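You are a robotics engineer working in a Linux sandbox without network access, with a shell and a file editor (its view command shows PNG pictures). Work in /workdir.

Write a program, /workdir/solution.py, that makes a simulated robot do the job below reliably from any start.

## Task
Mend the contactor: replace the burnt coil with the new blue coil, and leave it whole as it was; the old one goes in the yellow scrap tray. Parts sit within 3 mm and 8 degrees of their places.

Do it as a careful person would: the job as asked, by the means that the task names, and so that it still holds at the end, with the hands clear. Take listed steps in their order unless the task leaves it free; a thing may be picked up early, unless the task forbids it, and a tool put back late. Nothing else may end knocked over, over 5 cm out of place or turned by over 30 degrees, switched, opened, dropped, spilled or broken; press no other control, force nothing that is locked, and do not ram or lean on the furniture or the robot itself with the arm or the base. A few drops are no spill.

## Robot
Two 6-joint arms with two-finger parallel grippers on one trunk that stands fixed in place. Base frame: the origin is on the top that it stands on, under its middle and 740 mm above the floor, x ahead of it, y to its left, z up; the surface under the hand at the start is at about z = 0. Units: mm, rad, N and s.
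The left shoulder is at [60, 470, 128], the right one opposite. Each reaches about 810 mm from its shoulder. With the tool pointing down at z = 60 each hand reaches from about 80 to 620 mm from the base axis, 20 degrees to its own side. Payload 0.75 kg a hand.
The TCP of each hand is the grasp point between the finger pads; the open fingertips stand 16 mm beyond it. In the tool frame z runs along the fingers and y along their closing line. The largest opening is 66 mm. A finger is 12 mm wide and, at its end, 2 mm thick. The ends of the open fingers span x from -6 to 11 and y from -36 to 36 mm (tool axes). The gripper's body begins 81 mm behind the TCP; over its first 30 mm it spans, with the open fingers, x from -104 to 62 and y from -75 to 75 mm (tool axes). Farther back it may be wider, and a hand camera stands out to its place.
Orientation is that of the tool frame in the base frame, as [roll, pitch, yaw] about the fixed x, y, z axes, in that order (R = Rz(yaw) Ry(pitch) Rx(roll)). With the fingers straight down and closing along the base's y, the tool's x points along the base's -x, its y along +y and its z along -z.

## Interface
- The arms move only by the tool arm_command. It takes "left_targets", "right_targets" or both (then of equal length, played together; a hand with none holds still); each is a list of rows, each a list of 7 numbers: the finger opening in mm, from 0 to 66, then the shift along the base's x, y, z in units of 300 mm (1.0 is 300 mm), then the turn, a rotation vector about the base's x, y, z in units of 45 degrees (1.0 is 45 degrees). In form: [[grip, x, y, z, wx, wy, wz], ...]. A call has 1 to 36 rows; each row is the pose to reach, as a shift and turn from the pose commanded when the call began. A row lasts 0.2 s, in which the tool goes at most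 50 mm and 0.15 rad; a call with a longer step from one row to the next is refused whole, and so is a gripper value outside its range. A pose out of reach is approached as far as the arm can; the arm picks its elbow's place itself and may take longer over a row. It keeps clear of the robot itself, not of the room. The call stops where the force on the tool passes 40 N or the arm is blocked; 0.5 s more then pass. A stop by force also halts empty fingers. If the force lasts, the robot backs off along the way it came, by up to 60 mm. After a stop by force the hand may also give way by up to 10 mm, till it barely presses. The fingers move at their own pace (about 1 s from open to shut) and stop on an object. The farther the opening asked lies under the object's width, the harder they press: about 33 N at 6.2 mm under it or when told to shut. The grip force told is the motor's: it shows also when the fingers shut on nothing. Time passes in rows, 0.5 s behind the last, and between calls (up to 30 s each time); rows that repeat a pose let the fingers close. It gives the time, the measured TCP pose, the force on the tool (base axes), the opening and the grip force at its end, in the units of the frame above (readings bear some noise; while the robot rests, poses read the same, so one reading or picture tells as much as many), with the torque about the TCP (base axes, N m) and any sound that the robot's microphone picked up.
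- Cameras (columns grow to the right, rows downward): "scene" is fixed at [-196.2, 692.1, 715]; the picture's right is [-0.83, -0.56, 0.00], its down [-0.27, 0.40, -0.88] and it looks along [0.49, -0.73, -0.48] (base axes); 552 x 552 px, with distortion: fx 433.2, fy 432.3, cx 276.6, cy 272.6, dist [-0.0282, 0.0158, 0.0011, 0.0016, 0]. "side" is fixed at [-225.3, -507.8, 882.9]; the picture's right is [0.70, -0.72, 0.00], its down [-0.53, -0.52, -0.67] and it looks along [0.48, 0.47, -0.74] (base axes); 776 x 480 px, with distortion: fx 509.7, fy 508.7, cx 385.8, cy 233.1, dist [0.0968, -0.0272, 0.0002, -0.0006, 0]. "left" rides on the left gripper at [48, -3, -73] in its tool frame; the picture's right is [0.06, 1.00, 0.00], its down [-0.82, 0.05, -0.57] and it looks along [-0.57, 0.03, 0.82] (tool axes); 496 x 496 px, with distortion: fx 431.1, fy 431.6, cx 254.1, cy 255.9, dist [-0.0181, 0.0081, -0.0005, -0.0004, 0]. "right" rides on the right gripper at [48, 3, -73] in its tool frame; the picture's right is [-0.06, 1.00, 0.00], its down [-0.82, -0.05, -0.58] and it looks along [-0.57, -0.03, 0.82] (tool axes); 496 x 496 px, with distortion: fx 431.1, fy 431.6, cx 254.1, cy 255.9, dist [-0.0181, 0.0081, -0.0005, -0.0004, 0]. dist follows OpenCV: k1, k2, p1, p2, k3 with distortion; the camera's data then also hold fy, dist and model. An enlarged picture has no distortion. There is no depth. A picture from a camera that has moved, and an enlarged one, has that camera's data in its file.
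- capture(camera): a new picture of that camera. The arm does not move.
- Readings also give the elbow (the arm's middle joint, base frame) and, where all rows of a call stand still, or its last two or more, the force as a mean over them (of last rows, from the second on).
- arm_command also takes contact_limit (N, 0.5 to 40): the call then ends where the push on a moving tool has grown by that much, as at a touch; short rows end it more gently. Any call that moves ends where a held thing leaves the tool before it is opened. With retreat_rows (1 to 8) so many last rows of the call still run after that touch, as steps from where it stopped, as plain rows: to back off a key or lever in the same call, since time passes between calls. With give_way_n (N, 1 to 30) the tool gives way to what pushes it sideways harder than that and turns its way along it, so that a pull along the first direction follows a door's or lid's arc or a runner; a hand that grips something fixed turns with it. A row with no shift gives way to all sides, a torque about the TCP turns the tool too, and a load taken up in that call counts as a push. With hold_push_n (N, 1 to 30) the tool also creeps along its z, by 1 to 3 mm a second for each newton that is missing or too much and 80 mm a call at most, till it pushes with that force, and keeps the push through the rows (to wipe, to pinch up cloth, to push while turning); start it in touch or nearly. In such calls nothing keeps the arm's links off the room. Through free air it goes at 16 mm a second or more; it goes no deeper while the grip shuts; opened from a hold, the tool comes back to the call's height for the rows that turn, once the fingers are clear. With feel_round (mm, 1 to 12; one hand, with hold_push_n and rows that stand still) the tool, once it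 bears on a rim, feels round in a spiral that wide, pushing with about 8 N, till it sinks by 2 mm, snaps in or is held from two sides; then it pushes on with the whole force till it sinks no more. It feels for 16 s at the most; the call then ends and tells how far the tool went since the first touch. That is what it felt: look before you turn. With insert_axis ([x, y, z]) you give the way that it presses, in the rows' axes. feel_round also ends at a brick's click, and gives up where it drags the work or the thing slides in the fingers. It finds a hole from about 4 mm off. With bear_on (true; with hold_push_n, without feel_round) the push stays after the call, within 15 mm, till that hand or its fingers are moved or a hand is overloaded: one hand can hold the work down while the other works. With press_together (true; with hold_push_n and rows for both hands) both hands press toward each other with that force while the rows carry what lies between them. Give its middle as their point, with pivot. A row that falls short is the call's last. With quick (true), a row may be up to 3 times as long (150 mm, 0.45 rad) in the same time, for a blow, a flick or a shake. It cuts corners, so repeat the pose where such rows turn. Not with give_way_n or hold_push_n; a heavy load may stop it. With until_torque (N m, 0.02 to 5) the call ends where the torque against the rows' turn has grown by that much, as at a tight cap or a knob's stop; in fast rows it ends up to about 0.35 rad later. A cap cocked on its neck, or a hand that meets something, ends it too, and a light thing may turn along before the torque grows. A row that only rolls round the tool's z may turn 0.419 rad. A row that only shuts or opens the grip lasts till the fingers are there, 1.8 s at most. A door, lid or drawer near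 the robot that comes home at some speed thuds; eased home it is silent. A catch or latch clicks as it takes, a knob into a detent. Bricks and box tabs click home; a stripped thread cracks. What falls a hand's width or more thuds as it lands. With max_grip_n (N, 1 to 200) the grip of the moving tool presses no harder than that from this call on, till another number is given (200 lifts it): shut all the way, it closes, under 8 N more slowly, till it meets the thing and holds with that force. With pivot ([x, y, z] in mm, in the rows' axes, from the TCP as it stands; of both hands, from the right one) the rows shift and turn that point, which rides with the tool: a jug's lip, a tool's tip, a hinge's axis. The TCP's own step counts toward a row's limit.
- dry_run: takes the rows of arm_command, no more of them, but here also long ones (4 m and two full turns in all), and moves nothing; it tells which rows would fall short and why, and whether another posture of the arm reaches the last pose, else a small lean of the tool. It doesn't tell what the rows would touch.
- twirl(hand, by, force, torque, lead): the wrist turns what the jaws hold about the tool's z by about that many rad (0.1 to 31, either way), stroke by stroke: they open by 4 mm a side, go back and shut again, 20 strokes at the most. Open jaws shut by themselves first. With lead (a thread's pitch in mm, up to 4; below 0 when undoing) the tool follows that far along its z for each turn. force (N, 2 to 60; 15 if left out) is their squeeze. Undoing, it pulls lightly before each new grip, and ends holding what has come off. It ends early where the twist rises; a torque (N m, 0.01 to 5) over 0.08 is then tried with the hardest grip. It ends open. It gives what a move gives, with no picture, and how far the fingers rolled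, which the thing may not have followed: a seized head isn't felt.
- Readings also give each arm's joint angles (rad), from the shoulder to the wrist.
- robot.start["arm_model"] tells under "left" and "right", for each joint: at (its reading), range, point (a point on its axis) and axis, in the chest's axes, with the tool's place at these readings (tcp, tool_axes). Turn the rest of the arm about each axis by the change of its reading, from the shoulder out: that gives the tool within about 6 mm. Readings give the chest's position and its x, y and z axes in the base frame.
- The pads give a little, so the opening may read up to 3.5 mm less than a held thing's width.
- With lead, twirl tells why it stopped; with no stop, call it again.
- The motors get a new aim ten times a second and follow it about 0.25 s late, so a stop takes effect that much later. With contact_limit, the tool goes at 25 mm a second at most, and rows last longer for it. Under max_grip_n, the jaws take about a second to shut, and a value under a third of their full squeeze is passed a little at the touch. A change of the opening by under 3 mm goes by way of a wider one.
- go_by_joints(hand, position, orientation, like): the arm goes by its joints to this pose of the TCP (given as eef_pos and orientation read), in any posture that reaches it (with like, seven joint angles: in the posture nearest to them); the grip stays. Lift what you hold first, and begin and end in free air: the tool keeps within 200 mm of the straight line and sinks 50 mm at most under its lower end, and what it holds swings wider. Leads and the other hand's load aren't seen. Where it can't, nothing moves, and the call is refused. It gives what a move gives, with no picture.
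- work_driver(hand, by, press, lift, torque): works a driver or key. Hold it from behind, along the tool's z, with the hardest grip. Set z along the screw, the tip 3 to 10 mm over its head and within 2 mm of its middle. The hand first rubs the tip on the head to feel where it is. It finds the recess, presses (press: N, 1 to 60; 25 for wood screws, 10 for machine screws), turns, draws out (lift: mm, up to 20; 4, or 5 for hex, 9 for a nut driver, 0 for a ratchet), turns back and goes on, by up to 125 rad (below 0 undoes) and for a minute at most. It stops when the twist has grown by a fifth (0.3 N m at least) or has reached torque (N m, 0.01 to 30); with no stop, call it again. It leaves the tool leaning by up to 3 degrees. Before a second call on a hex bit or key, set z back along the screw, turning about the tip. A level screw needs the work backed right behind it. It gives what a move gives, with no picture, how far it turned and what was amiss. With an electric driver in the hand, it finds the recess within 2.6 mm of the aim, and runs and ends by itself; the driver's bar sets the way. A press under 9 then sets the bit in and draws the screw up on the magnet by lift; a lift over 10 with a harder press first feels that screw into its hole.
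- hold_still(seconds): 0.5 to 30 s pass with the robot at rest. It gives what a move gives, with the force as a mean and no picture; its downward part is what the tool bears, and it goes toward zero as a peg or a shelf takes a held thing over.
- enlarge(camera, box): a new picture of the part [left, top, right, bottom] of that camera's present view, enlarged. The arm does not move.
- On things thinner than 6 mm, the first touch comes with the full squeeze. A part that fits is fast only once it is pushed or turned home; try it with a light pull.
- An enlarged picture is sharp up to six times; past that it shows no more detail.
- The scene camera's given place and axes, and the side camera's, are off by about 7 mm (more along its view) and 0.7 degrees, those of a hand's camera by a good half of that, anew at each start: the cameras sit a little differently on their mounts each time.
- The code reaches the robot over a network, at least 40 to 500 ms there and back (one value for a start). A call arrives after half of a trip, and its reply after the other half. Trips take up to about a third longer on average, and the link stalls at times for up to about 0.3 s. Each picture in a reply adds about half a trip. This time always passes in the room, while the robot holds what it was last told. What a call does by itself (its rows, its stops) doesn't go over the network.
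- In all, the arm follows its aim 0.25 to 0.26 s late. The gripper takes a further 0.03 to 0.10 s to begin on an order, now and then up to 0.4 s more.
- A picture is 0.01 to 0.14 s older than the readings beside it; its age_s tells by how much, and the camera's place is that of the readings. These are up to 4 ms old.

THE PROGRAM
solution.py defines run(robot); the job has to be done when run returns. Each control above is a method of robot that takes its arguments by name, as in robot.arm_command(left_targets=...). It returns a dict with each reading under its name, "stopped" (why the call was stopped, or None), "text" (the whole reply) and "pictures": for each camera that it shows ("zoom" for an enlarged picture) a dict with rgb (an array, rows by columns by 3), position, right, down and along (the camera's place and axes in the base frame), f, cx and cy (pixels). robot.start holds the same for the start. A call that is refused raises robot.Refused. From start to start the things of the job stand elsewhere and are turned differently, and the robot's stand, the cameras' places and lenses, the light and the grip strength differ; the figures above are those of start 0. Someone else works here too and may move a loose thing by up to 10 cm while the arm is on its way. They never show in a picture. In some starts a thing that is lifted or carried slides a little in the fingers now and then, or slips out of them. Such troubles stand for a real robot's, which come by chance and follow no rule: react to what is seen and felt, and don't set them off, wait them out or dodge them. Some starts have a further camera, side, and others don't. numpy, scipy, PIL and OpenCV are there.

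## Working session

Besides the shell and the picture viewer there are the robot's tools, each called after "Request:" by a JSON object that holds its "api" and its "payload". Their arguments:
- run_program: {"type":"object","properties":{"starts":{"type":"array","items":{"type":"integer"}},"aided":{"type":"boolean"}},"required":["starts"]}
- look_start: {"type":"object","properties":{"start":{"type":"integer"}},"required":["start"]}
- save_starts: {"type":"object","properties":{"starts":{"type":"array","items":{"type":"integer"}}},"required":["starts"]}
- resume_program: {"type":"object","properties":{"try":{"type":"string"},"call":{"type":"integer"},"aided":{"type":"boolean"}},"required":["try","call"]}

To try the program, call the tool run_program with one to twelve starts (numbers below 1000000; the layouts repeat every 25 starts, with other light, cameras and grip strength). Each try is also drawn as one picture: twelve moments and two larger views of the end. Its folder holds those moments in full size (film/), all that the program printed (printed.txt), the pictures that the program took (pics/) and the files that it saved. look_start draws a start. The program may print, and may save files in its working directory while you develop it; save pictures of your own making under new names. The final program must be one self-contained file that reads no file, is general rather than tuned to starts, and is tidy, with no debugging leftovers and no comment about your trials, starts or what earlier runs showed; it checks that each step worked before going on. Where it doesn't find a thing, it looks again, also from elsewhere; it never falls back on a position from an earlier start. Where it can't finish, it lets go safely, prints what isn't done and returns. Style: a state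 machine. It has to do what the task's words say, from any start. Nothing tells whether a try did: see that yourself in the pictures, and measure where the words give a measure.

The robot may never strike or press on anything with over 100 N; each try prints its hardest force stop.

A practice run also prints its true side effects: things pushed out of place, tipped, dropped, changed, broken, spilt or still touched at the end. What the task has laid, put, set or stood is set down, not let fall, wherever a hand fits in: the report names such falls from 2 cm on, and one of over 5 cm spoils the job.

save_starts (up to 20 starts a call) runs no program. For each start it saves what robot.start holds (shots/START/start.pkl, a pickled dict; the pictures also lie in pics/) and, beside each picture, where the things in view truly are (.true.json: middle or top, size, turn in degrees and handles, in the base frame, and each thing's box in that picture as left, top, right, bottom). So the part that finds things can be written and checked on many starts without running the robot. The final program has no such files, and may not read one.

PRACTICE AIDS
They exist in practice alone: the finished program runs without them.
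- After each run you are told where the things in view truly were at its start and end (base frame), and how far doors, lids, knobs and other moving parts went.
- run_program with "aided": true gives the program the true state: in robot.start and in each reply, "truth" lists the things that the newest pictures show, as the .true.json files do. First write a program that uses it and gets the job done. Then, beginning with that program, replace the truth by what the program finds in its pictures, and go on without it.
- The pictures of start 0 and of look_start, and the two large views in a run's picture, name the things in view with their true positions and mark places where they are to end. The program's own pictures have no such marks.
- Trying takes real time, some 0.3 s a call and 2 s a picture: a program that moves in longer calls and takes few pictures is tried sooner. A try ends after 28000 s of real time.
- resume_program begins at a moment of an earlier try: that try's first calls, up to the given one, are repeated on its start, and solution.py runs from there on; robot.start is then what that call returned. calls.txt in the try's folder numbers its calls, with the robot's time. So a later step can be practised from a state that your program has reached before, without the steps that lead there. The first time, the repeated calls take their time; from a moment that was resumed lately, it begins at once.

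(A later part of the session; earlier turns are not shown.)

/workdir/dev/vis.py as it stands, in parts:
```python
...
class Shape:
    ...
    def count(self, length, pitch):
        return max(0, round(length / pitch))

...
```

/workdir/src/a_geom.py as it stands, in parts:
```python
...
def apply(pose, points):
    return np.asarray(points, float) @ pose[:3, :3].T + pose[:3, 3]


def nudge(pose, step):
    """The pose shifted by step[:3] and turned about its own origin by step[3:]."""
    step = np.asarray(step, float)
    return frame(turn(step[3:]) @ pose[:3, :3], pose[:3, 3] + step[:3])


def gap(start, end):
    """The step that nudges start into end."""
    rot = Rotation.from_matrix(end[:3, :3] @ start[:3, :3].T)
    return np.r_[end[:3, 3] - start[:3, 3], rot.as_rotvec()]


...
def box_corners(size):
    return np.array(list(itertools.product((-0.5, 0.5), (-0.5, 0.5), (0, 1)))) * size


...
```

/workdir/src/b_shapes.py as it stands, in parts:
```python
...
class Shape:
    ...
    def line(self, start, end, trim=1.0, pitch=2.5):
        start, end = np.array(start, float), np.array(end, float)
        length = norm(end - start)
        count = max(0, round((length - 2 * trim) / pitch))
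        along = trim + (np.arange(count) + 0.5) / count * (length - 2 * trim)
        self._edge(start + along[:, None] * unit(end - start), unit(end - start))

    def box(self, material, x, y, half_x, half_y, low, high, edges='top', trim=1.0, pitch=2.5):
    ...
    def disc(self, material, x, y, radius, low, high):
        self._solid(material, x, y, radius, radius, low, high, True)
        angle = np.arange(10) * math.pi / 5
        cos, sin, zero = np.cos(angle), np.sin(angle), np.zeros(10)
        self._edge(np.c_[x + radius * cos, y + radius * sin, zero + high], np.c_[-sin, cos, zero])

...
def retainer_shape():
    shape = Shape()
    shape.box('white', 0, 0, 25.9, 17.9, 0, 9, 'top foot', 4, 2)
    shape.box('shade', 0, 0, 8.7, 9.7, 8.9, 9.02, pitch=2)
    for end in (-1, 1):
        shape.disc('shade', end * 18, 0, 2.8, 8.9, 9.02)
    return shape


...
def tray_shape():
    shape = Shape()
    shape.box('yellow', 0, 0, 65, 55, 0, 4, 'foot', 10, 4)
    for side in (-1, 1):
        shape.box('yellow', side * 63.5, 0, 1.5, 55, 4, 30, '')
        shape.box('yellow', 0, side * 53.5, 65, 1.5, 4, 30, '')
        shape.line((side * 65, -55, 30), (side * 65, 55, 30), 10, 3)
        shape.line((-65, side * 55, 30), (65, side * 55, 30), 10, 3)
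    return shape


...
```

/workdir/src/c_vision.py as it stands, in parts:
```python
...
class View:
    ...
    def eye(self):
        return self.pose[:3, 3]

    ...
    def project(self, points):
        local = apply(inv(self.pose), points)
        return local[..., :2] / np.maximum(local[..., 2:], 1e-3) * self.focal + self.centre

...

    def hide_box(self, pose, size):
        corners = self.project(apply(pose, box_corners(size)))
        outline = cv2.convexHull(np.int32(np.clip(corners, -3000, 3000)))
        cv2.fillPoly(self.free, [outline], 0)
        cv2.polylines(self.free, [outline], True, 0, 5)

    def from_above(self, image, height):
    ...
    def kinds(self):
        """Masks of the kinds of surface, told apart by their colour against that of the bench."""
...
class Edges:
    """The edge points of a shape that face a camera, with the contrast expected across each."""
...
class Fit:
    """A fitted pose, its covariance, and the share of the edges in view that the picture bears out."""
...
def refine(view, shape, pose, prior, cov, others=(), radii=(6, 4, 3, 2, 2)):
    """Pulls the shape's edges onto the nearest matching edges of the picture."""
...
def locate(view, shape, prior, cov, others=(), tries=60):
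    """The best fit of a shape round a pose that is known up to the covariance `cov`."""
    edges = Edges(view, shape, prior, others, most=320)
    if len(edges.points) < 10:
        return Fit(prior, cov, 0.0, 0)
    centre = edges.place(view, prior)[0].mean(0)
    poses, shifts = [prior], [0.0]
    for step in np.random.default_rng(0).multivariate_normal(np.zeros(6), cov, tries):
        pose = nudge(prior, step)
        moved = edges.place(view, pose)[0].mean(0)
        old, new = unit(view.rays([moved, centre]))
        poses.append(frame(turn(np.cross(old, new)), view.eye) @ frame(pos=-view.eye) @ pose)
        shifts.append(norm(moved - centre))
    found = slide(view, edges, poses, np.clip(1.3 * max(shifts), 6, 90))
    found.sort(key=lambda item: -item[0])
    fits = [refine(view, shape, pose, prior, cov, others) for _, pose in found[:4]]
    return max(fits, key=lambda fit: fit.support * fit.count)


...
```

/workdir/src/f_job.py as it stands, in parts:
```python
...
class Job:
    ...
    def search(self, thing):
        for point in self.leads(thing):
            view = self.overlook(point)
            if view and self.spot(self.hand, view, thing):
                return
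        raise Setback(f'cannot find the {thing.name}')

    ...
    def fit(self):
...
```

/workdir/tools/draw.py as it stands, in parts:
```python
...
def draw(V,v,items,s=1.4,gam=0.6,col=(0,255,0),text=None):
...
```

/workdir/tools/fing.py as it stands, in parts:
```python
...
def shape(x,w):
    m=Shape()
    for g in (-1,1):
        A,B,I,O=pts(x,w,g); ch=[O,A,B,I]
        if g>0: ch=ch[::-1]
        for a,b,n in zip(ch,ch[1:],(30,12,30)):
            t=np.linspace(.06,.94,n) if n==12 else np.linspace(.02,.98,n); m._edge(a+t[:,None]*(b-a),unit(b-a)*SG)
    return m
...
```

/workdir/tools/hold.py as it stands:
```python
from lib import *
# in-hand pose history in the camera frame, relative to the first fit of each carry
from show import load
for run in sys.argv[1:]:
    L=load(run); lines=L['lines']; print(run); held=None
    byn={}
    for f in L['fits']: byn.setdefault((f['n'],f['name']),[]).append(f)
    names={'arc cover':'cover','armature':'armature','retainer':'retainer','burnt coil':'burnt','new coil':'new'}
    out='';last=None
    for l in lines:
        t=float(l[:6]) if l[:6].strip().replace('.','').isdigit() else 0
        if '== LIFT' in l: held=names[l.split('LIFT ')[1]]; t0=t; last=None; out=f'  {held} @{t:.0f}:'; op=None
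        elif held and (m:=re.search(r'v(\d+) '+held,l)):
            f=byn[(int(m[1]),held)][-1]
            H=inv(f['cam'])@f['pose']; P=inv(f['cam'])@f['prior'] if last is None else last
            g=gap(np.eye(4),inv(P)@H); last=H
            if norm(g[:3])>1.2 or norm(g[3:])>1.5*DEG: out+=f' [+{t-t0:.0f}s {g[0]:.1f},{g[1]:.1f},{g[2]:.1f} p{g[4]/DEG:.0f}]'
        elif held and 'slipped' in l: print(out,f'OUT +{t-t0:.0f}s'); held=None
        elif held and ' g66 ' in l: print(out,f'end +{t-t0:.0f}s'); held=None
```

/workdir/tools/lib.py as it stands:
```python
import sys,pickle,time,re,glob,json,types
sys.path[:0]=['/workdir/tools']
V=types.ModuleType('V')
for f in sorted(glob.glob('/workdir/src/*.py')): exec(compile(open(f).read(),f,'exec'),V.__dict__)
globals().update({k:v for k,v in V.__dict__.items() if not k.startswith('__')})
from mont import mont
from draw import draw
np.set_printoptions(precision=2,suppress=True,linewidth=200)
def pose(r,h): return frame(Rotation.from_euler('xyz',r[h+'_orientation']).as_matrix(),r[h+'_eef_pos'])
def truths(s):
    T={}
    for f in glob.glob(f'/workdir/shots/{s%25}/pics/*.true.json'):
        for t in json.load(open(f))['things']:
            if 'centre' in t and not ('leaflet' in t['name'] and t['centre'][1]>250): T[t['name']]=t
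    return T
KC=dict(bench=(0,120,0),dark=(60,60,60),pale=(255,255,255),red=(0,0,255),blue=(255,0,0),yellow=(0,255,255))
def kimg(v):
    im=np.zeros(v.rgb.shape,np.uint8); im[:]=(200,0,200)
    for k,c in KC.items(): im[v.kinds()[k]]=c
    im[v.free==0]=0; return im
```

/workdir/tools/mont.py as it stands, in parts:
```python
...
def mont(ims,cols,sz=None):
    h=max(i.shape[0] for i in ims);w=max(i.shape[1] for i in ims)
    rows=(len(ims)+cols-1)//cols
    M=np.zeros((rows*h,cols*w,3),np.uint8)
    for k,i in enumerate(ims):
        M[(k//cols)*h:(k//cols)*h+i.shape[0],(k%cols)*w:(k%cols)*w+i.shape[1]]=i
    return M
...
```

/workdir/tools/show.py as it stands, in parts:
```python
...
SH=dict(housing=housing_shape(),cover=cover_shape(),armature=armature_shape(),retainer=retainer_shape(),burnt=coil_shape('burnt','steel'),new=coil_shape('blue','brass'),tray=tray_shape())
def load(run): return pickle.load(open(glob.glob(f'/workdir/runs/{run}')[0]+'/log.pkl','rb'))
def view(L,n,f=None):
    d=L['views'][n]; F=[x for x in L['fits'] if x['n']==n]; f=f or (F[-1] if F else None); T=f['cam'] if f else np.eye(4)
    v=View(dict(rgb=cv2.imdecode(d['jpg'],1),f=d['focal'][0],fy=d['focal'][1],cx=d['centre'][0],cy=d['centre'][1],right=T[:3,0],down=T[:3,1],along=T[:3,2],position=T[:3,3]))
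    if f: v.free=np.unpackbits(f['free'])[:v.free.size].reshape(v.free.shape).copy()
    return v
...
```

View /workdir/runs/009_start0/film.png

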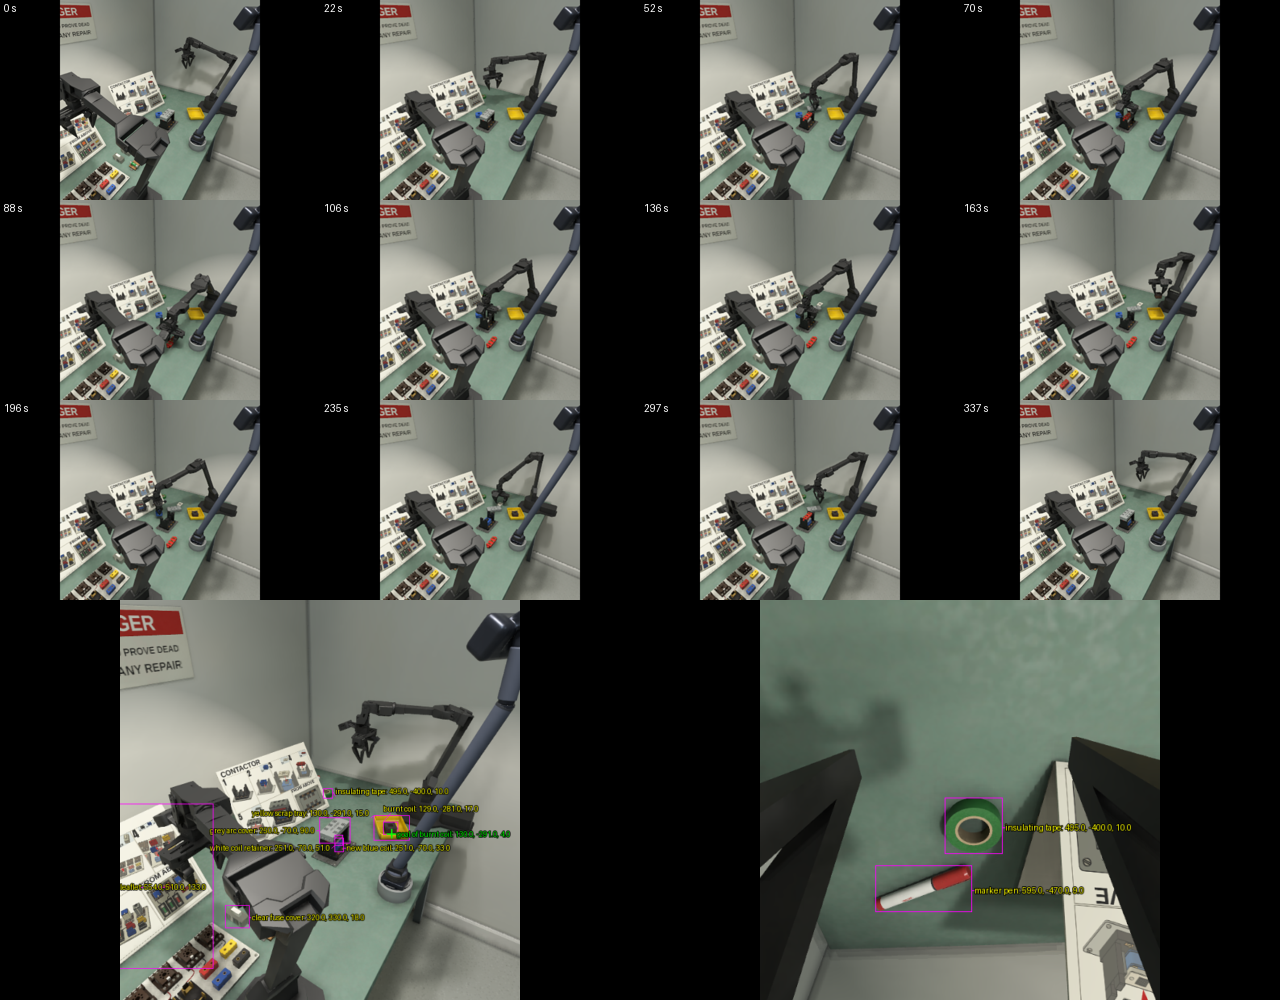

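```bash
cd /workdir && cat tools/draw.py tools/mont.py tools/map.py; python - <<'E'
import sys; sys.path.insert(0,'tools')
from lib import *
for s in range(25):
    T=truths(s)
    def g(k):
        for n,t in T.items():
            if k in n: return f"{t['centre'][0]:.0f},{t['centre'][1]:.0f} y{t['yaw']:.0f}"
        return '?'
    print(s,'| ct',g('arc'),'| new',g('new blue'),'| tray',g('tray'),'| leaf',g('leaflet'))
print({k:(v['centre'],v.get('size')) for k,v in truths(0).items()})
E
```

```text
import numpy as np,cv2
def draw(V,v,items,s=1.4,gam=0.6,col=(0,255,0),text=None):
    im=cv2.resize((255*(v.rgb[:,:,::-1]/255.)**gam).astype(np.uint8),None,fx=s,fy=s,interpolation=cv2.INTER_CUBIC)
    for i,(m,T) in enumerate(items):
        e=V.Edges(v,m,T,items[:i]+items[i+1:],most=2000)
        if not len(e.points): continue
        ok=v.shows(e.place(v,T)[0])
        a=v.project(V.apply(T,e.points-0.6*e.tangents))[ok]; b=v.project(V.apply(T,e.points+0.6*e.tangents))[ok]
        for x,y in zip(a,b): cv2.line(im,tuple((((x+.5)*s-.5)*16).astype(int).tolist()),tuple((((y+.5)*s-.5)*16).astype(int).tolist()),col if i%2==0 else (255,0,255),1,cv2.LINE_AA,4)
    if text: cv2.putText(im,text,(5,im.shape[0]-8),0,0.5,(0,255,255),1,cv2.LINE_AA)
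    return im
import pickle,sys,cv2,numpy as np
def mont(ims,cols,sz=None):
    h=max(i.shape[0] for i in ims);w=max(i.shape[1] for i in ims)
    rows=(len(ims)+cols-1)//cols
    M=np.zeros((rows*h,cols*w,3),np.uint8)
    for k,i in enumerate(ims):
        M[(k//cols)*h:(k//cols)*h+i.shape[0],(k%cols)*w:(k%cols)*w+i.shape[1]]=i
    return M
if __name__=='__main__':
    cam=sys.argv[1]; ss=eval(sys.argv[2]); cols=int(sys.argv[3])
    ims=[]
    for s in ss:
        d=pickle.load(open(f'shots/{s}/start.pkl','rb'))
        if cam in d['pictures']:
            im=d['pictures'][cam]['rgb'][:,:,::-1].copy()
            cv2.putText(im,str(s),(5,25),0,0.9,(0,255,255),2)
            ims.append(im)
    cv2.imwrite(sys.argv[4],mont(ims,cols))
from show import *
ims=[]
for run in sys.argv[1:]:
    R=load(run)['room']; im=np.dstack([R['bare']*150]*3).astype(np.uint8).copy()
    px=lambda P:np.int32((np.asarray(P)[...,:2]-MAP[0,0])/CELL)[...,::-1]
    cv2.polylines(im,[px(apply(R['housing'],[(75,50,0),(-75,50,0),(-75,-50,0),(75,-50,0)]))],True,(0,255,255))
    if R['leaflet'] is not None: cv2.polylines(im,[px(apply(R['leaflet'],[(0,e,0) for e in R['ends']]))],False,(0,0,255),2)
    im=cv2.resize(im[::-1,::-1],None,fx=1.5,fy=1.5); cv2.putText(im,run,(5,15),0,.5,(0,255,0)); ims.append(im)
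cv2.imwrite('/workdir/view/a.png',mont(ims,3))
0 | ct 250,-70 y-90 | new 359,-128 y43 | tray 130,-291 y-55 | leaf ?
1 | ct 250,-70 y-90 | new 109,4 y-176 | tray 200,-255 y-92 | leaf 516,-31 y-82
2 | ct 250,-70 y-90 | new 236,95 y-149 | tray 202,-289 y-69 | leaf 476,-80 y-94
3 | ct 250,-70 y-90 | new 120,-16 y7 | tray 163,-217 y-113 | leaf ?
4 | ct 250,-70 y-90 | new 125,43 y-72 | tray 318,-303 y-84 | leaf 547,-41 y-81
5 | ct 250,-70 y-90 | new 311,90 y43 | tray 136,-283 y-114 | leaf 491,-106 y-89
6 | ct 250,-70 y-90 | new 310,51 y-157 | tray 133,-291 y-101 | leaf 553,-68 y-94
7 | ct 250,-20 y-90 | new 223,127 y-9 | tray 126,-187 y-89 | leaf 561,-37 y-101
8 | ct 250,-70 y-90 | new 113,-33 y64 | tray 329,-310 y-56 | leaf ?
9 | ct 250,-70 y-90 | new 62,114 y-61 | tray 189,-265 y-95 | leaf ?
10 | ct 250,-70 y-90 | new 244,84 y85 | tray 192,-307 y-118 | leaf 497,-72 y-91
11 | ct 250,-70 y-90 | new 130,-123 y72 | tray 310,-315 y-89 | leaf 553,-11 y-104
12 | ct 250,-20 y-90 | new 358,-85 y78 | tray 204,-217 y-90 | leaf 523,-55 y-84
13 | ct 250,-70 y-90 | new 101,-61 y16 | tray 267,-281 y-124 | leaf 536,-116 y-87
14 | ct 250,-70 y-90 | new 283,56 y-98 | tray 186,-313 y-56 | leaf 502,-63 y-75
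15 | ct 250,-70 y-90 | new 152,4 y-86 | tray 267,-311 y-102 | leaf 546,-47 y-91
16 | ct 250,-120 y-90 | new 148,-111 y143 | tray 145,-253 y-123 | leaf ?
17 | ct 250,-20 y-90 | new 120,114 y95 | tray 186,-230 y-56 | leaf 522,-37 y-87
18 | ct 250,-70 y-90 | new 238,76 y-6 | tray 246,-267 y-69 | leaf 519,-54 y-76
19 | ct 250,-70 y-90 | new 322,28 y-26 | tray 265,-266 y-85 | leaf 522,-33 y-96
20 | ct 250,-120 y-90 | new 113,-79 y61 | tray 298,-316 y-67 | leaf ?
21 | ct 250,-70 y-90 | new 233,137 y46 | tray 220,-257 y-104 | leaf 482,39 y-95
22 | ct 250,-70 y-90 | new 207,131 y-137 | tray 223,-230 y-77 | leaf 446,-109 y-92
23 | ct 250,-70 y-90 | new 75,68 y-67 | tray 214,-290 y-63 | leaf 439,-54 y-88
24 | ct 250,-70 y-90 | new 275,62 y-173 | tray 276,-241 y-78 | leaf 533,16 y-74
{'new blue coil': ([359.0, -128.0, 13.0], [50.0, 44.0, 26.0]), 'white coil retainer': ([250.0, -70.0, 51.0], [52.0, 36.0, 9.0]), 'grey arc cover': ([250.0, -70.0, 90.0], [112.0, 54.0, 24.0]), 'burnt coil': ([250.0, -70.0, 33.0], [50.0, 44.0, 26.0]), 'clear fuse cover': ([320.0, 210.0, 18.0], [28.0, 64.0, 36.0]), 'green fuse': ([220.0, 225.0, 15.0], [14.0, 51.0, 14.0]), 'insulating tape': ([495.0, -400.0, 10.0], [62.0, 62.0, 19.0]), 'red fuse': ([220.0, 271.0, 15.0], [14.0, 51.0, 14.0]), 'yellow scrap tray': ([130.0, -291.0, 15.0], [130.0, 110.0, 30.0]), 'marker pen': ([595.0, -470.0, 9.0], [135.0, 20.0, 18.0])}
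```

```bash
cd /workdir/tools && python hold.py 009_start0 010_start1 010_start2 010_start3 010_start5 010_start7 010_start9 010_start12 010_start16 2>&1 | cut -c1-220; tail -n 2 ../runs/010_start*/trace.txt | grep -v '^$' | cut -c1-160
```

```text
009_start0
  cover @38: end +18s
  armature @73: [+2s -1.7,-0.0,2.2 p0] end +17s
  retainer @106: end +18s
  burnt @139: [+10s 0.5,0.1,-2.6 p-1] end +40s
  new @194: [+8s -0.2,0.0,0.5 p0] end +28s
  retainer @238: end +18s
  armature @270: end +20s
  cover @307: [+8s 0.1,0.0,-4.0 p-0] end +21s
010_start1
  cover @62: end +22s
  armature @104: end +23s
  retainer @150: end +22s
  burnt @196: end +90s
  burnt @299: [+64s -0.0,-0.1,-3.8 p0] end +87s
  burnt @410: [+2s 0.3,0.2,1.4 p-0] [+20s 0.2,-0.0,-4.9 p-0] [+39s 0.2,-0.0,-2.4 p-0] end +88s
  burnt @513: end +110s
  burnt @646: [+78s -0.0,-0.0,-2.2 p-0] end +86s
  burnt @756: [+2s -2.2,0.2,0.8 p1] [+50s 0.7,-0.1,-3.3 p-2] [+58s 0.6,-0.0,-3.7 p-2] end +84s
  burnt @866: [+2s -1.7,-0.1,2.5 p-0] [+11s 0.1,-0.1,-0.1 p0] [+51s 0.9,-0.1,-5.0 p-0] [+55s -1.2,-0.0,-1.2 p2] [+65s -0.1,0.1,-2.6 p0] end +91s
010_start2
  cover @46: end +15s
  armature @80: [+2s -1.6,-0.1,2.7 p1] end +18s
  retainer @116: end +18s
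  burnt @154: [+3s -3.1,0.1,1.2 p1] [+50s 0.5,-0.1,-2.8 p-2] end +66s
  burnt @234: [+2s -0.9,0.2,1.1 p1] [+36s 0.1,-0.0,-4.9 p-1] [+60s 0.2,-0.1,-3.9 p-1] end +67s
  burnt @314: [+2s 0.2,0.1,-6.1 p-0] OUT +27s
  burnt @359: [+2s -1.3,0.2,1.3 p0] end +64s
  burnt @435: end +16s
  new @474: end +27s
010_start3
  cover @41: end +18s
  armature @74: [+2s 0.5,0.1,1.5 p0] end +18s
  retainer @110: end +17s
  burnt @142: [+3s -1.6,0.1,0.8 p1] end +18s
  new @175: [+10s 0.3,0.1,0.1 p0] end +20s
  retainer @208: end +16s
  armature @241: [+28s -0.5,0.1,1.6 p7] [+36s 0.6,-0.1,-0.1 p-4] [+44s 0.4,-0.1,0.1 p-2] end +47s
  cover @305: [+2s -1.1,0.0,1.8 p0] end +16s
010_start5
  cover @50: [+2s -0.0,0.1,1.3 p0] end +19s
  armature @93: [+10s -0.1,-0.0,-2.8 p-0] end +18s
  retainer @132: [+2s 2.0,-0.0,-1.6 p-0] end +18s
  burnt @172: [+33s 0.1,-0.1,-2.4 p-0] end +77s
  burnt @265: [+2s 0.3,0.2,-1.3 p0] [+54s 0.0,-0.1,-5.3 p0] [+72s 0.1,-0.0,-2.6 p0] end +79s
  burnt @359: [+2s -0.3,0.2,2.3 p0] end +73s
  burnt @448: end +21s
  new @495: end +28s
010_start7
  cover @57: [+2s -0.2,-0.0,-1.6 p0] OUT +11s
010_start9
  cover @44: end +18s
  armature @80: [+2s -0.7,-0.1,2.1 p0] end +17s
  retainer @113: end +27s
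  burnt @156: [+38s -0.2,-0.0,-5.4 p1] end +74s
  burnt @243: [+19s 0.6,-0.2,-5.6 p-1] [+49s 0.2,-0.1,-5.6 p-1] end +66s
  burnt @322: [+43s 0.5,0.0,-5.0 p-1] [+46s 0.0,-0.0,-4.8 p-1] OUT +76s
010_start12
  cover @52: [+2s -0.0,0.1,1.8 p-0] end +19s
  armature @89: [+2s -0.6,0.3,2.6 p0] [+20s 1.7,-0.0,-7.4 p-2] end +24s
  retainer @130: [+12s 0.1,-0.1,-3.0 p0] end +19s
  burnt @166: [+28s 0.6,-0.1,-3.6 p-1] [+40s 0.2,-0.1,-5.5 p-1] OUT +95s
  burnt @280: [+2s 0.5,0.2,2.4 p-0] [+25s 0.1,0.0,-3.5 p-0] [+32s 1.1,-0.0,-6.5 p-2] OUT +35s
010_start16
  cover @45: [+2s 2.2,0.0,0.7 p-0] end +19s
  armature @80: [+12s -0.8,-0.0,-0.9 p1] end +18s
  retainer @118: end +18s
  burnt @152: end +21s
  new @195: end +30s
  retainer @240: end +22s
  armature @278: end +22s
  cover @320: [+18s 0.4,-0.1,-0.0 p-2] [+26s 0.3,-0.1,0.2 p-2] end +32s
==> ../runs/010_start1/trace.txt <==
 964.3 offsets [ 0.1  0.2 -0.   0.1 -0.6  2.9] [0. 0. 0. 0. 0. 0.]
 964.3 cpu 178 pictures 188
==> ../runs/010_start12/trace.txt <==
 703.4 offsets [ 0.3  0.1  0.2 -2.5  0.6 -1.9] [0. 0. 0. 0. 0. 0.]
 703.4 cpu 200 pictures 152
==> ../runs/010_start16/trace.txt <==
 362.1 offsets [ 0.8  0.1  0.1 -3.5 -0.4  1. ] [0. 0. 0. 0. 0. 0.]
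 362.1 cpu 76 pictures 78
==> ../runs/010_start2/trace.txt <==
 506.9 offsets [-0.3 -0.1  0.1  2.1  2.5  1.4] [ 1.4 -0.   0.4 -3.3  1.1  0.1]
 506.9 cpu 119 pictures 123
==> ../runs/010_start3/trace.txt <==
 329.8 offsets [-0.2 -0.4  0.3  1.8 -0.9 -1. ] [0. 0. 0. 0. 0. 0.]
 329.8 cpu 75 pictures 79
==> ../runs/010_start5/trace.txt <==
 531.2 offsets [-0.   0.1  0.4 -1.1 -2.8 -0.6] [ 0.2  0.9 -1.  -5.1  1.  -1.6]
 531.2 cpu 112 pictures 102
==> ../runs/010_start7/trace.txt <==
 468.4 offsets [ 0.3 -0.1  0.3 -0.8  0.2  0.8] [0. 0. 0. 0. 0. 0.]
 468.4 cpu 116 pictures 77
==> ../runs/010_start9/trace.txt <==
 781.6 offsets [-0.8  0.2  0.1  0.8  2.8 -5.4] [0. 0. 0. 0. 0. 0.]
 781.6 cpu 244 pictures 174
```

```bash
cd /workdir && awk '/== FIND new coil/{p=1} p' runs/009_start0/trace.txt | grep -v TRUE | cut -c1-150 | head -90
```

```text
 181.9 == FIND new coil
 185.9  r #122 follow n13 g66 (330.7 -149.4 112.6 y-135.8 t1.0) o66.3 F [-3.3 -2.4 -0.8]   
 185.9    v43 housing 0.91/159 (249.5 -72.6 0.5 y-90.2 t0.2) d 0.9 0.2 m1
 185.9    v43 new 1.00/160 (358.5 -131.4 -0.1 y42.7 t0.1) d 6.8 1.4 m1
 185.9 == GRASP new coil
 188.4  r #124 follow n5 g66 (359.2 -130.8 52.8 y-137.0 t0.6) o66.3 F [-3.2 -3.3 -0.1]   
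 188.4    v44 housing 1.00/10 (249.4 -73.2 0.1 y-90.2 t0.0) d 0.4 0.0 m0
 188.4    v44 new 0.98/160 (358.4 -131.4 -0.7 y42.7 t0.1) d 0.7 0.1 m1
 190.8  r #126 follow n5 g66 (360.9 -128.7 30.7 y-137.5 t0.2) o66.3 F [0.3 0.2 1.7] cont=20  
 191.6  r #127 follow n1 g66 (361.2 -128.8 29.2 y-137.5 t0.3) o66.3 F [-0.2  0.6  2.2]   
 191.6    v45 housing 1.00/4 (249.3 -73.2 0.1 y-90.2 t0.0) d 0.4 0.0 m0
 191.6    v45 new 0.95/160 (358.6 -131.1 -0.3 y42.6 t0.1) d 0.4 0.1 m0
 194.2  r #129 set_fi n2 g0 (361.2 -129.1 28.4 y-137.5 t0.1) o43.3 F [-1.1  0.1  6.3]   
 194.2 == LIFT new coil
 195.9  r #130 follow n5 g0 (361.3 -130.7 45.1 y-137.5 t0.8) o43.3 F [ 0.9  1.3 -4.6]   
 195.9    v46 new 0.88/138 (359.4 -132.9 15.7 y42.2 t0.8) d 0.7 1.0 m1
 195.9    v46 housing 1.00/6 (249.3 -73.3 0.1 y-90.2 t0.0) d 0.4 0.0 m0
 195.9 == FIT new coil
 198.3  r #132 follow n6 g0 (363.9 -128.3 114.0 y-137.7 t0.8) o43.3 F [ 0.4  0.4 -3.8]   
 200.5  r #133 follow n8 g0 (249.5 -68.2 132.5 y-90.0 t2.1) o43.3 F [ 1.5  4.6 -2.1]   
 201.7  r #134 follow n3 g0 (249.9 -71.5 112.3 y-89.9 t0.5) o43.3 F [1.  0.4 0.4]   
 201.7    v47 new 0.92/138 (250.0 -74.4 83.4 y-90.0 t0.6) d 0.5 0.2 m0
 201.7    v47 housing 0.93/132 (250.0 -73.3 0.7 y-90.2 t0.1) d 0.8 0.1 m1
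 203.8  r #136 follow n3 g0 (248.8 -69.9 88.3 y-89.8 t1.1) o43.3 F [-0.8  0.1  0.2]   
 203.8    v48 new 0.80/137 (248.5 -73.0 59.9 y-89.8 t0.5) d 0.5 0.5 m0
 203.8    v48 housing 0.91/208 (249.6 -73.1 0.1 y-90.2 t0.0) d 0.2 0.0 m0
 205.5  r #138 follow n1 g0 (250.6 -70.5 87.4 y-90.0 t1.0) o43.3 F [-1.4 -3.1 -1.4]   
 205.5    v49 new 0.77/137 (250.3 -73.6 59.0 y-89.9 t0.6) d 0.1 0.3 m0
 205.5    v49 housing 0.90/223 (249.6 -73.1 0.0 y-90.1 t0.0) d 0.2 0.1 m0
 210.4  r #140 press n18 g0 (251.4 -68.3 81.8 y-90.1 t0.6) o43.3 F [-1.5 -2.2 -1.2] hold=5  
 210.4    v50 new 0.85/137 (251.0 -71.3 53.5 y-90.0 t0.8) d 0.2 0.3 m0
 210.4    v50 housing 0.89/201 (250.0 -73.4 -0.2 y-90.2 t0.0) d 0.4 0.0 m1
 219.7  r #142 press n2 g0 (250.2 -69.5 48.0 y-89.9 t0.8) o43.3 F [ 0.4 -0.4  0. ] hold=8 feel=3 stopped in row 2 (right hand): it sank and bears agai
 219.7    v51 new 0.67/137 (249.8 -72.9 20.4 y-89.6 t0.8) d 0.8 0.2 m0
 219.7    v51 housing 0.86/214 (249.6 -73.3 0.2 y-90.2 t0.0) d 0.3 0.0 m0
 221.7  r #144 set_fi n2 g66 (250.3 -69.4 47.9 y-89.8 t0.8) o66.3 F [ 0.3 -0.5  0. ]   
 223.3  r #145 follow n5 g66 (250.1 -69.4 76.4 y-90.0 t1.0) o66.3 F [ 0.9  1.3 -2.3]   
 223.3 == CHECK new coil
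 224.7  r #146 follow n4 g66 (251.2 -67.1 117.1 y-90.1 t1.0) o66.3 F [ 1.2  1.  -3. ]   
 225.9  r #147 follow n3 g66 (250.0 -108.3 121.0 y-89.7 t0.3) o66.3 F [2.7 4.4 0.8]   
 225.9    v52 housing 0.90/515 (250.0 -73.2 0.2 y-90.2 t0.1) d 0.3 0.1 m0
 225.9    v52 new 0.78/126 (250.4 -73.4 20.2 y-89.7 t0.0) d 0.7 0.4 m0
 225.9 == FIND retainer
 229.8  r #149 follow n11 g66 (298.0 -397.0 91.4 y-90.4 t1.5) o66.3 F [ 3.2  1.6 -0.7]   
 230.8  r #150 follow n1 g66 (298.7 -395.5 83.9 y-90.7 t0.4) o66.3 F [-0.3 -0.2  2.7]   
 230.8    v53 housing 0.82/77 (250.4 -73.0 0.1 y-90.2 t0.0) d 0.7 0.1 m0
 230.8    v53 retainer 0.96/140 (299.7 -370.0 -0.4 y-90.3 t0.0) d 1.5 0.3 m0
 230.8 == GRASP retainer
 233.2  r #152 follow n4 g66 (301.3 -366.7 37.1 y-90.0 t0.2) o66.3 F [0.3 1.2 2.7]   
 233.2    v54 retainer 0.90/140 (299.6 -370.1 -0.4 y-90.4 t0.0) d 0.4 0.1 m0
 235.4  r #154 follow n4 g66 (299.2 -367.1 18.4 y-90.3 t0.2) o66.3 F [ 0.  -0.6  2.2] cont=20  
 235.4    v55 retainer 0.89/140 (299.5 -369.9 -0.4 y-90.3 t0.0) d 0.5 0.1 m0
 237.6  r #156 set_fi n2 g0 (298.9 -367.3 18.0 y-90.3 t0.3) o34.7 F [-1.1 -0.5  3.4]   
 237.6 == LIFT retainer
 239.2  r #157 follow n5 g0 (298.8 -366.9 41.1 y-90.3 t0.2) o34.7 F [ 0.2 -0.1 -3.1]   
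 239.2    v56 retainer 0.86/121 (298.7 -369.4 22.7 y-90.4 t0.2) d 0.4 0.1 m0
 239.2 == FIT retainer
 241.0  r #159 follow n3 g0 (300.1 -366.6 73.5 y-90.5 t0.2) o34.7 F [ 0.3 -0.1 -2.8]   
 244.7  r #160 follow n15 g0 (253.5 -71.1 116.8 y-90.4 t1.4) o34.7 F [-0.9 -3.5 -0.8]   
 245.9  r #161 follow n3 g0 (249.2 -69.3 96.3 y-89.8 t0.3) o34.7 F [1.2 1.  1.5]   
 245.9    v57 retainer 0.80/121 (249.1 -72.1 78.1 y-89.6 t0.4) d 0.1 0.4 m0
 245.9    v57 housing 0.94/223 (250.1 -73.0 0.5 y-90.1 t0.0) d 0.7 0.0 m0
 247.7  r #163 follow n2 g0 (250.2 -70.6 77.9 y-90.2 t0.3) o34.7 F [-0.2 -0.1  1.6]   
 247.7    v58 retainer 0.85/120 (250.0 -73.5 59.8 y-90.3 t0.3) d 0.2 0.5 m0
 247.7    v58 housing 0.90/255 (249.5 -73.0 0.3 y-90.1 t0.0) d 0.4 0.0 m1
 250.9  r #165 press n9 g0 (250.3 -70.6 63.5 y-90.5 t0.5) o34.7 F [-0.5 -1.8 12.4] hold=5  
 250.9    v59 retainer 0.90/121 (250.3 -73.6 45.6 y-90.5 t0.2) d 0.3 0.2 m0
 250.9    v59 housing 0.87/256 (249.7 -73.4 -0.1 y-90.2 t0.1) d 0.2 0.1 m1
 250.9    v60 retainer 0.90/121 (250.3 -73.5 45.7 y-90.4 t0.3) d 0.0 0.0 m0
 250.9    v60 housing 0.89/256 (249.7 -73.3 0.0 y-90.2 t0.0) d 0.1 0.0 m0
 250.9    v61 retainer 0.90/121 (250.3 -73.5 45.7 y-90.4 t0.3) d 0.0 0.0 m0
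 250.9    v61 housing 0.89/256 (249.7 -73.2 0.0 y-90.2 t0.0) d 0.1 0.0 m0
 255.4  r #169 set_fi n2 g66 (250.2 -70.4 63.7 y-90.3 t0.4) o65.9 F [ 0.1 -1.5 -0.9]   
 256.9  r #170 follow n4 g66 (250.5 -70.9 86.2 y-90.4 t1.0) o65.9 F [-0.3  1.5 -2.4]   
 256.9 == CHECK retainer
 258.1  r #171 follow n3 g66 (251.3 -70.0 116.2 y-90.8 t1.0) o65.9 F [ 0.1  1.4 -3.2]   
 259.3  r #172 follow n3 g66 (250.9 -108.2 122.8 y-90.7 t0.2) o65.9 F [2.9 5.4 0.4]   
 259.3    v62 housing 0.91/513 (249.7 -73.1 0.2 y-90.1 t0.1) d 0.2 0.1 m0
 259.3    v62 retainer 0.91/130 (250.2 -73.3 46.0 y-90.1 t0.0) d 0.5 0.1 m0
 259.3 == FIND armature
 262.4  r #174 follow n7 g66 (135.2 40.9 89.7 y-89.9 t1.0) o65.9 F [-0.3 -5.5  0.2]   
 262.4    v63 housing 1.00/4 (249.6 -73.5 0.0 y-90.2 t0.0) d 0.3 0.0 m0
 262.4    v63 armature 0.97/258 (134.8 66.8 0.6 y-90.0 t0.1) d 0.7 0.1 m0
 262.4 == GRASP armature
 264.9  r #176 follow n4 g66 (137.1 68.6 50.7 y-90.0 t0.3) o65.9 F [-0.5 -7.  -0.7]   
 264.9    v64 armature 0.96/244 (135.0 67.2 0.6 y-89.9 t0.1) d 0.7 0.1 m1
 267.6  r #178 follow n6 g66 (135.3 70.3 23.7 y-89.9 t0.1) o65.9 F [-0.2  0.1  2. ] cont=20  
 268.4  r #179 follow n1 g66 (133.5 70.5 21.6 y-89.9 t0.4) o65.9 F [0.6 0.7 1.8]   
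 268.4    v65 armature 0.88/244 (135.0 67.4 0.2 y-90.0 t0.1) d 0.3 0.2 m0
 270.5  r #181 set_fi n2 g0 (133.4 70.3 21.0 y-89.9 t0.4) o31.3 F [ 0.7 -1.   7.1]   
```

```bash
cd /workdir && cp -r src src_v1 && python - <<'E'
import re
def sub(path, old, new, cnt=1):
    s=open(path).read(); assert s.count(old)>=1, (path, old[:60]); open(path,'w').write(s.replace(old,new,cnt))
b='src/b_shapes.py'
sub(b,"""    shape.box('shade', 0, 0, 8.7, 9.7, 8.9, 9.02, pitch=2)
    for end in (-1, 1):
        shape.disc('shade', end * 18, 0, 2.8, 8.9, 9.02)""","""    shape.box('any', 0, 0, 8.7, 9.7, 8.9, 9.02, pitch=2)
    for end in (-1, 1):
        shape.disc('any', end * 18, 0, 2.8, 8.9, 9.02)""")
sub(b,"""    shape.box('yellow', 0, 0, 65, 55, 0, 4, 'foot', 10, 4)""","""    shape.box('yellow', 0, 0, 64.8, 54.8, 0, 4, 'foot', 12, 2)""")
sub(b,"""        shape.box('yellow', side * 63.5, 0, 1.5, 55, 4, 30, '')
        shape.box('yellow', 0, side * 53.5, 65, 1.5, 4, 30, '')
        shape.line((side * 65, -55, 30), (side * 65, 55, 30), 10, 3)
        shape.line((-65, side * 55, 30), (65, side * 55, 30), 10, 3)""","""        shape.box('yellow', side * 63.3, 0, 1.5, 54.8, 4, 30, '')
        shape.box('yellow', 0, side * 53.3, 64.8, 1.5, 4, 30, '')
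        shape.line((side * 64.8, -55, 30), (side * 64.8, 55, 30), 12, 1.5)
        shape.line((-65, side * 54.8, 30), (65, side * 54.8, 30), 12, 1.5)""")
E
cat > tools/t6.py <<'E'
from show import *
ims=[]
for run in ['009_start0','010_start1','010_start2','010_start3','010_start5','010_start9','010_start12','010_start16']:
    L=load(run); st=''; ns=[]
    for l in L['lines']:
        if '== ' in l: st=l.split('== ')[1]
        if st.startswith('SCRAP') and (m:=re.search(r'v(\d+) tray',l)) and int(m[1]) not in ns: ns.append(int(m[1]))
    for n in ns[:2]:
        f=[x for x in L['fits'] if x['n']==n and x['name']=='tray'][0]; v=view(L,n,f)
        g=locate(v,SH['tray'],f['prior'],f['cov'],[(SH[k],p) for k,p in f['others']])
        print(run,n,'cam z %.0f'%v.eye[2],f"old {f['sup']:.2f}/{f['count']} new {g.support:.2f}/{g.count}",gap(f['prior'],g.pose)[:3])
        if len(ims)<12: ims.append(draw(V,v,[(SH['tray'],g.pose)],0.65,0.8,text=f'{run} {n} {g.support:.2f}/{g.count}'))
cv2.imwrite('/workdir/view/a.png',mont(ims,4))
E
cd tools && python t6.py
```

```text
009_start0 30 cam z 185 old 0.48/42 new 0.49/80 [ 0.39 -1.2  -1.14]
009_start0 31 cam z 288 old 0.78/37 new 0.85/73 [ 0.84 -7.09 -0.83]
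010_start1 31 cam z 182 old 1.00/38 new 1.00/74 [-2.93 -1.72 -0.55]
010_start1 52 cam z 180 old 1.00/37 new 1.00/73 [-2.75  0.62 -0.36]
010_start2 31 cam z 178 old 0.45/33 new 0.38/65 [-0.78 -0.25  0.06]
010_start2 51 cam z 177 old 0.97/29 new 0.91/65 [ 4.57  2.93 -1.6 ]
010_start3 31 cam z 175 old 1.00/48 new 0.56/93 [0.19 3.59 0.11]
010_start3 32 cam z 156 old 0.90/48 new 0.96/91 [-2.07 -0.72 -2.53]
010_start5 32 cam z 180 old 0.44/41 new 0.44/78 [-2.64  1.32 -0.86]
010_start5 39 cam z 291 old 0.14/51 new 0.16/105 [ 0.45 -4.77 -0.16]
010_start9 33 cam z 170 old 1.00/37 new 1.00/74 [-0.9   0.39 -0.79]
010_start9 54 cam z 172 old 0.45/38 new 1.00/74 [ 0.93  0.89 -3.05]
010_start12 33 cam z 170 old 1.00/36 new 1.00/70 [ 0.02 -1.54 -0.41]
010_start12 43 cam z 285 old 0.86/106 new 0.95/198 [ 1.1   0.86 -0.58]
010_start16 30 cam z 177 old 1.00/48 new 1.00/89 [ 0.56  0.4  -0.83]
010_start16 31 cam z 159 old 1.00/60 new 0.96/120 [ 1.53  1.09 -2.72]
```

View /workdir/view/a.png

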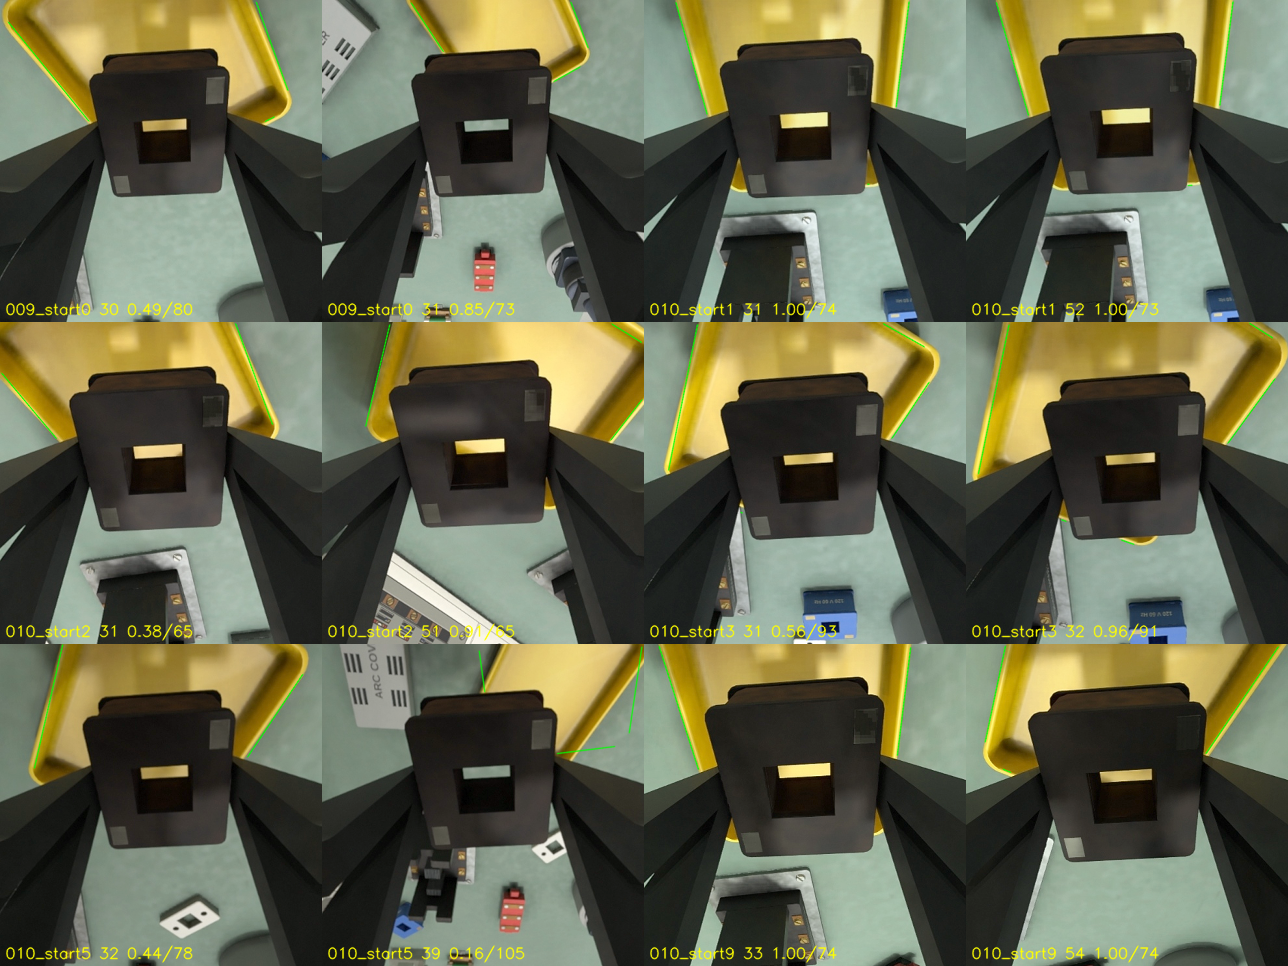

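```bash
cd /workdir && python - <<'E'
def sub(path, old, new, cnt=1):
    s=open(path).read(); assert s.count(old)>=1, (path, old[:60]); open(path,'w').write(s.replace(old,new,cnt))
c='src/c_vision.py'
sub(c,'''    def hide_box(self, pose, size):
        corners = self.project(apply(pose, box_corners(size)))
        outline = cv2.convexHull(np.int32(np.clip(corners, -3000, 3000)))
        cv2.fillPoly(self.free, [outline], 0)
        cv2.polylines(self.free, [outline], True, 0, 5)
''','''    def covered(self, pose, size):
        """The mask of the pixels that a box covers."""
        corners = self.project(apply(pose, box_corners(size)))
        outline = cv2.convexHull(np.int32(np.clip(corners, -3000, 3000)))
        return cv2.fillPoly(np.zeros_like(self.free), [outline], 1)

    def hide_box(self, pose, size):
        self.free[cv2.dilate(self.covered(pose, size), np.ones((5, 5))) > 0] = 0

    def overlap(self, kind, pose, size):
        """How well a box covers just the pixels of this kind, from 0 to 1."""
        expected, found = (self.free * mask > 0 for mask in (self.covered(pose, size), self.kinds()[kind]))
        return (expected & found).sum() / max((expected | found).sum(), 1)
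''')
sub(c,'''    """The best fit of a shape round a pose that is known up to the covariance `cov`."""
    edges = Edges(view, shape, prior, others, most=320)
    if len(edges.points) < 10:
        return Fit(prior, cov, 0.0, 0)
''','''    """The best fit of a shape round a pose that is known up to the covariance `cov`."""
    nearest = refine(view, shape, prior, prior, cov, others)
    if nearest.support > 0.86 and nearest.count > 100:
        return nearest
    edges = Edges(view, shape, prior, others, most=320)
    if len(edges.points) < 10:
        return nearest
''')
sub(c,'''    return max(fits, key=lambda fit: fit.support * fit.count)''','''    return max(fits + [nearest], key=lambda fit: fit.support * fit.count)''')
E
cat > tools/t6.py <<'E'
from show import *
for run in ['009_start0','010_start1','010_start2','010_start3','010_start5','010_start9','010_start12','010_start16']:
    L=load(run); st=''; ns=[]
    for l in L['lines']:
        if '== ' in l: st=l.split('== ')[1]
        if st.startswith('SCRAP') and (m:=re.search(r'v(\d+) tray',l)) and int(m[1]) not in ns: ns.append(int(m[1]))
    for n in ns[:1]:
        f=[x for x in L['fits'] if x['n']==n and x['name']=='tray'][0]; v=view(L,n,f)
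        o=lambda d:v.overlap('yellow',nudge(f['prior'],[*d,0,0,0,0]),(130,110,30))
        print(run,n,'%.2f'%o((0,0)),np.array([o(d) for d in ((15,0),(-15,0),(0,15),(0,-15),(30,0),(-30,0),(0,30),(0,-30))]))
E
cd tools && python t6.py
```

```text
009_start0 30 0.83 [0.62 0.58 0.66 0.64 0.49 0.5  0.5  0.5 ]
010_start1 31 0.79 [0.5  0.55 0.73 0.76 0.46 0.37 0.4  0.74]
010_start2 31 0.94 [0.7  0.67 0.81 0.84 0.61 0.49 0.57 0.74]
010_start3 31 0.87 [0.59 0.56 0.65 0.73 0.55 0.38 0.42 0.63]
010_start5 32 0.71 [0.46 0.5  0.61 0.59 0.43 0.41 0.43 0.47]
010_start9 33 0.86 [0.53 0.5  0.85 0.79 0.5  0.35 0.52 0.74]
010_start12 33 0.90 [0.59 0.44 0.88 0.9  0.52 0.27 0.58 0.9 ]
010_start16 30 0.79 [0.47 0.51 0.48 0.6  0.36 0.4  0.27 0.47]
```

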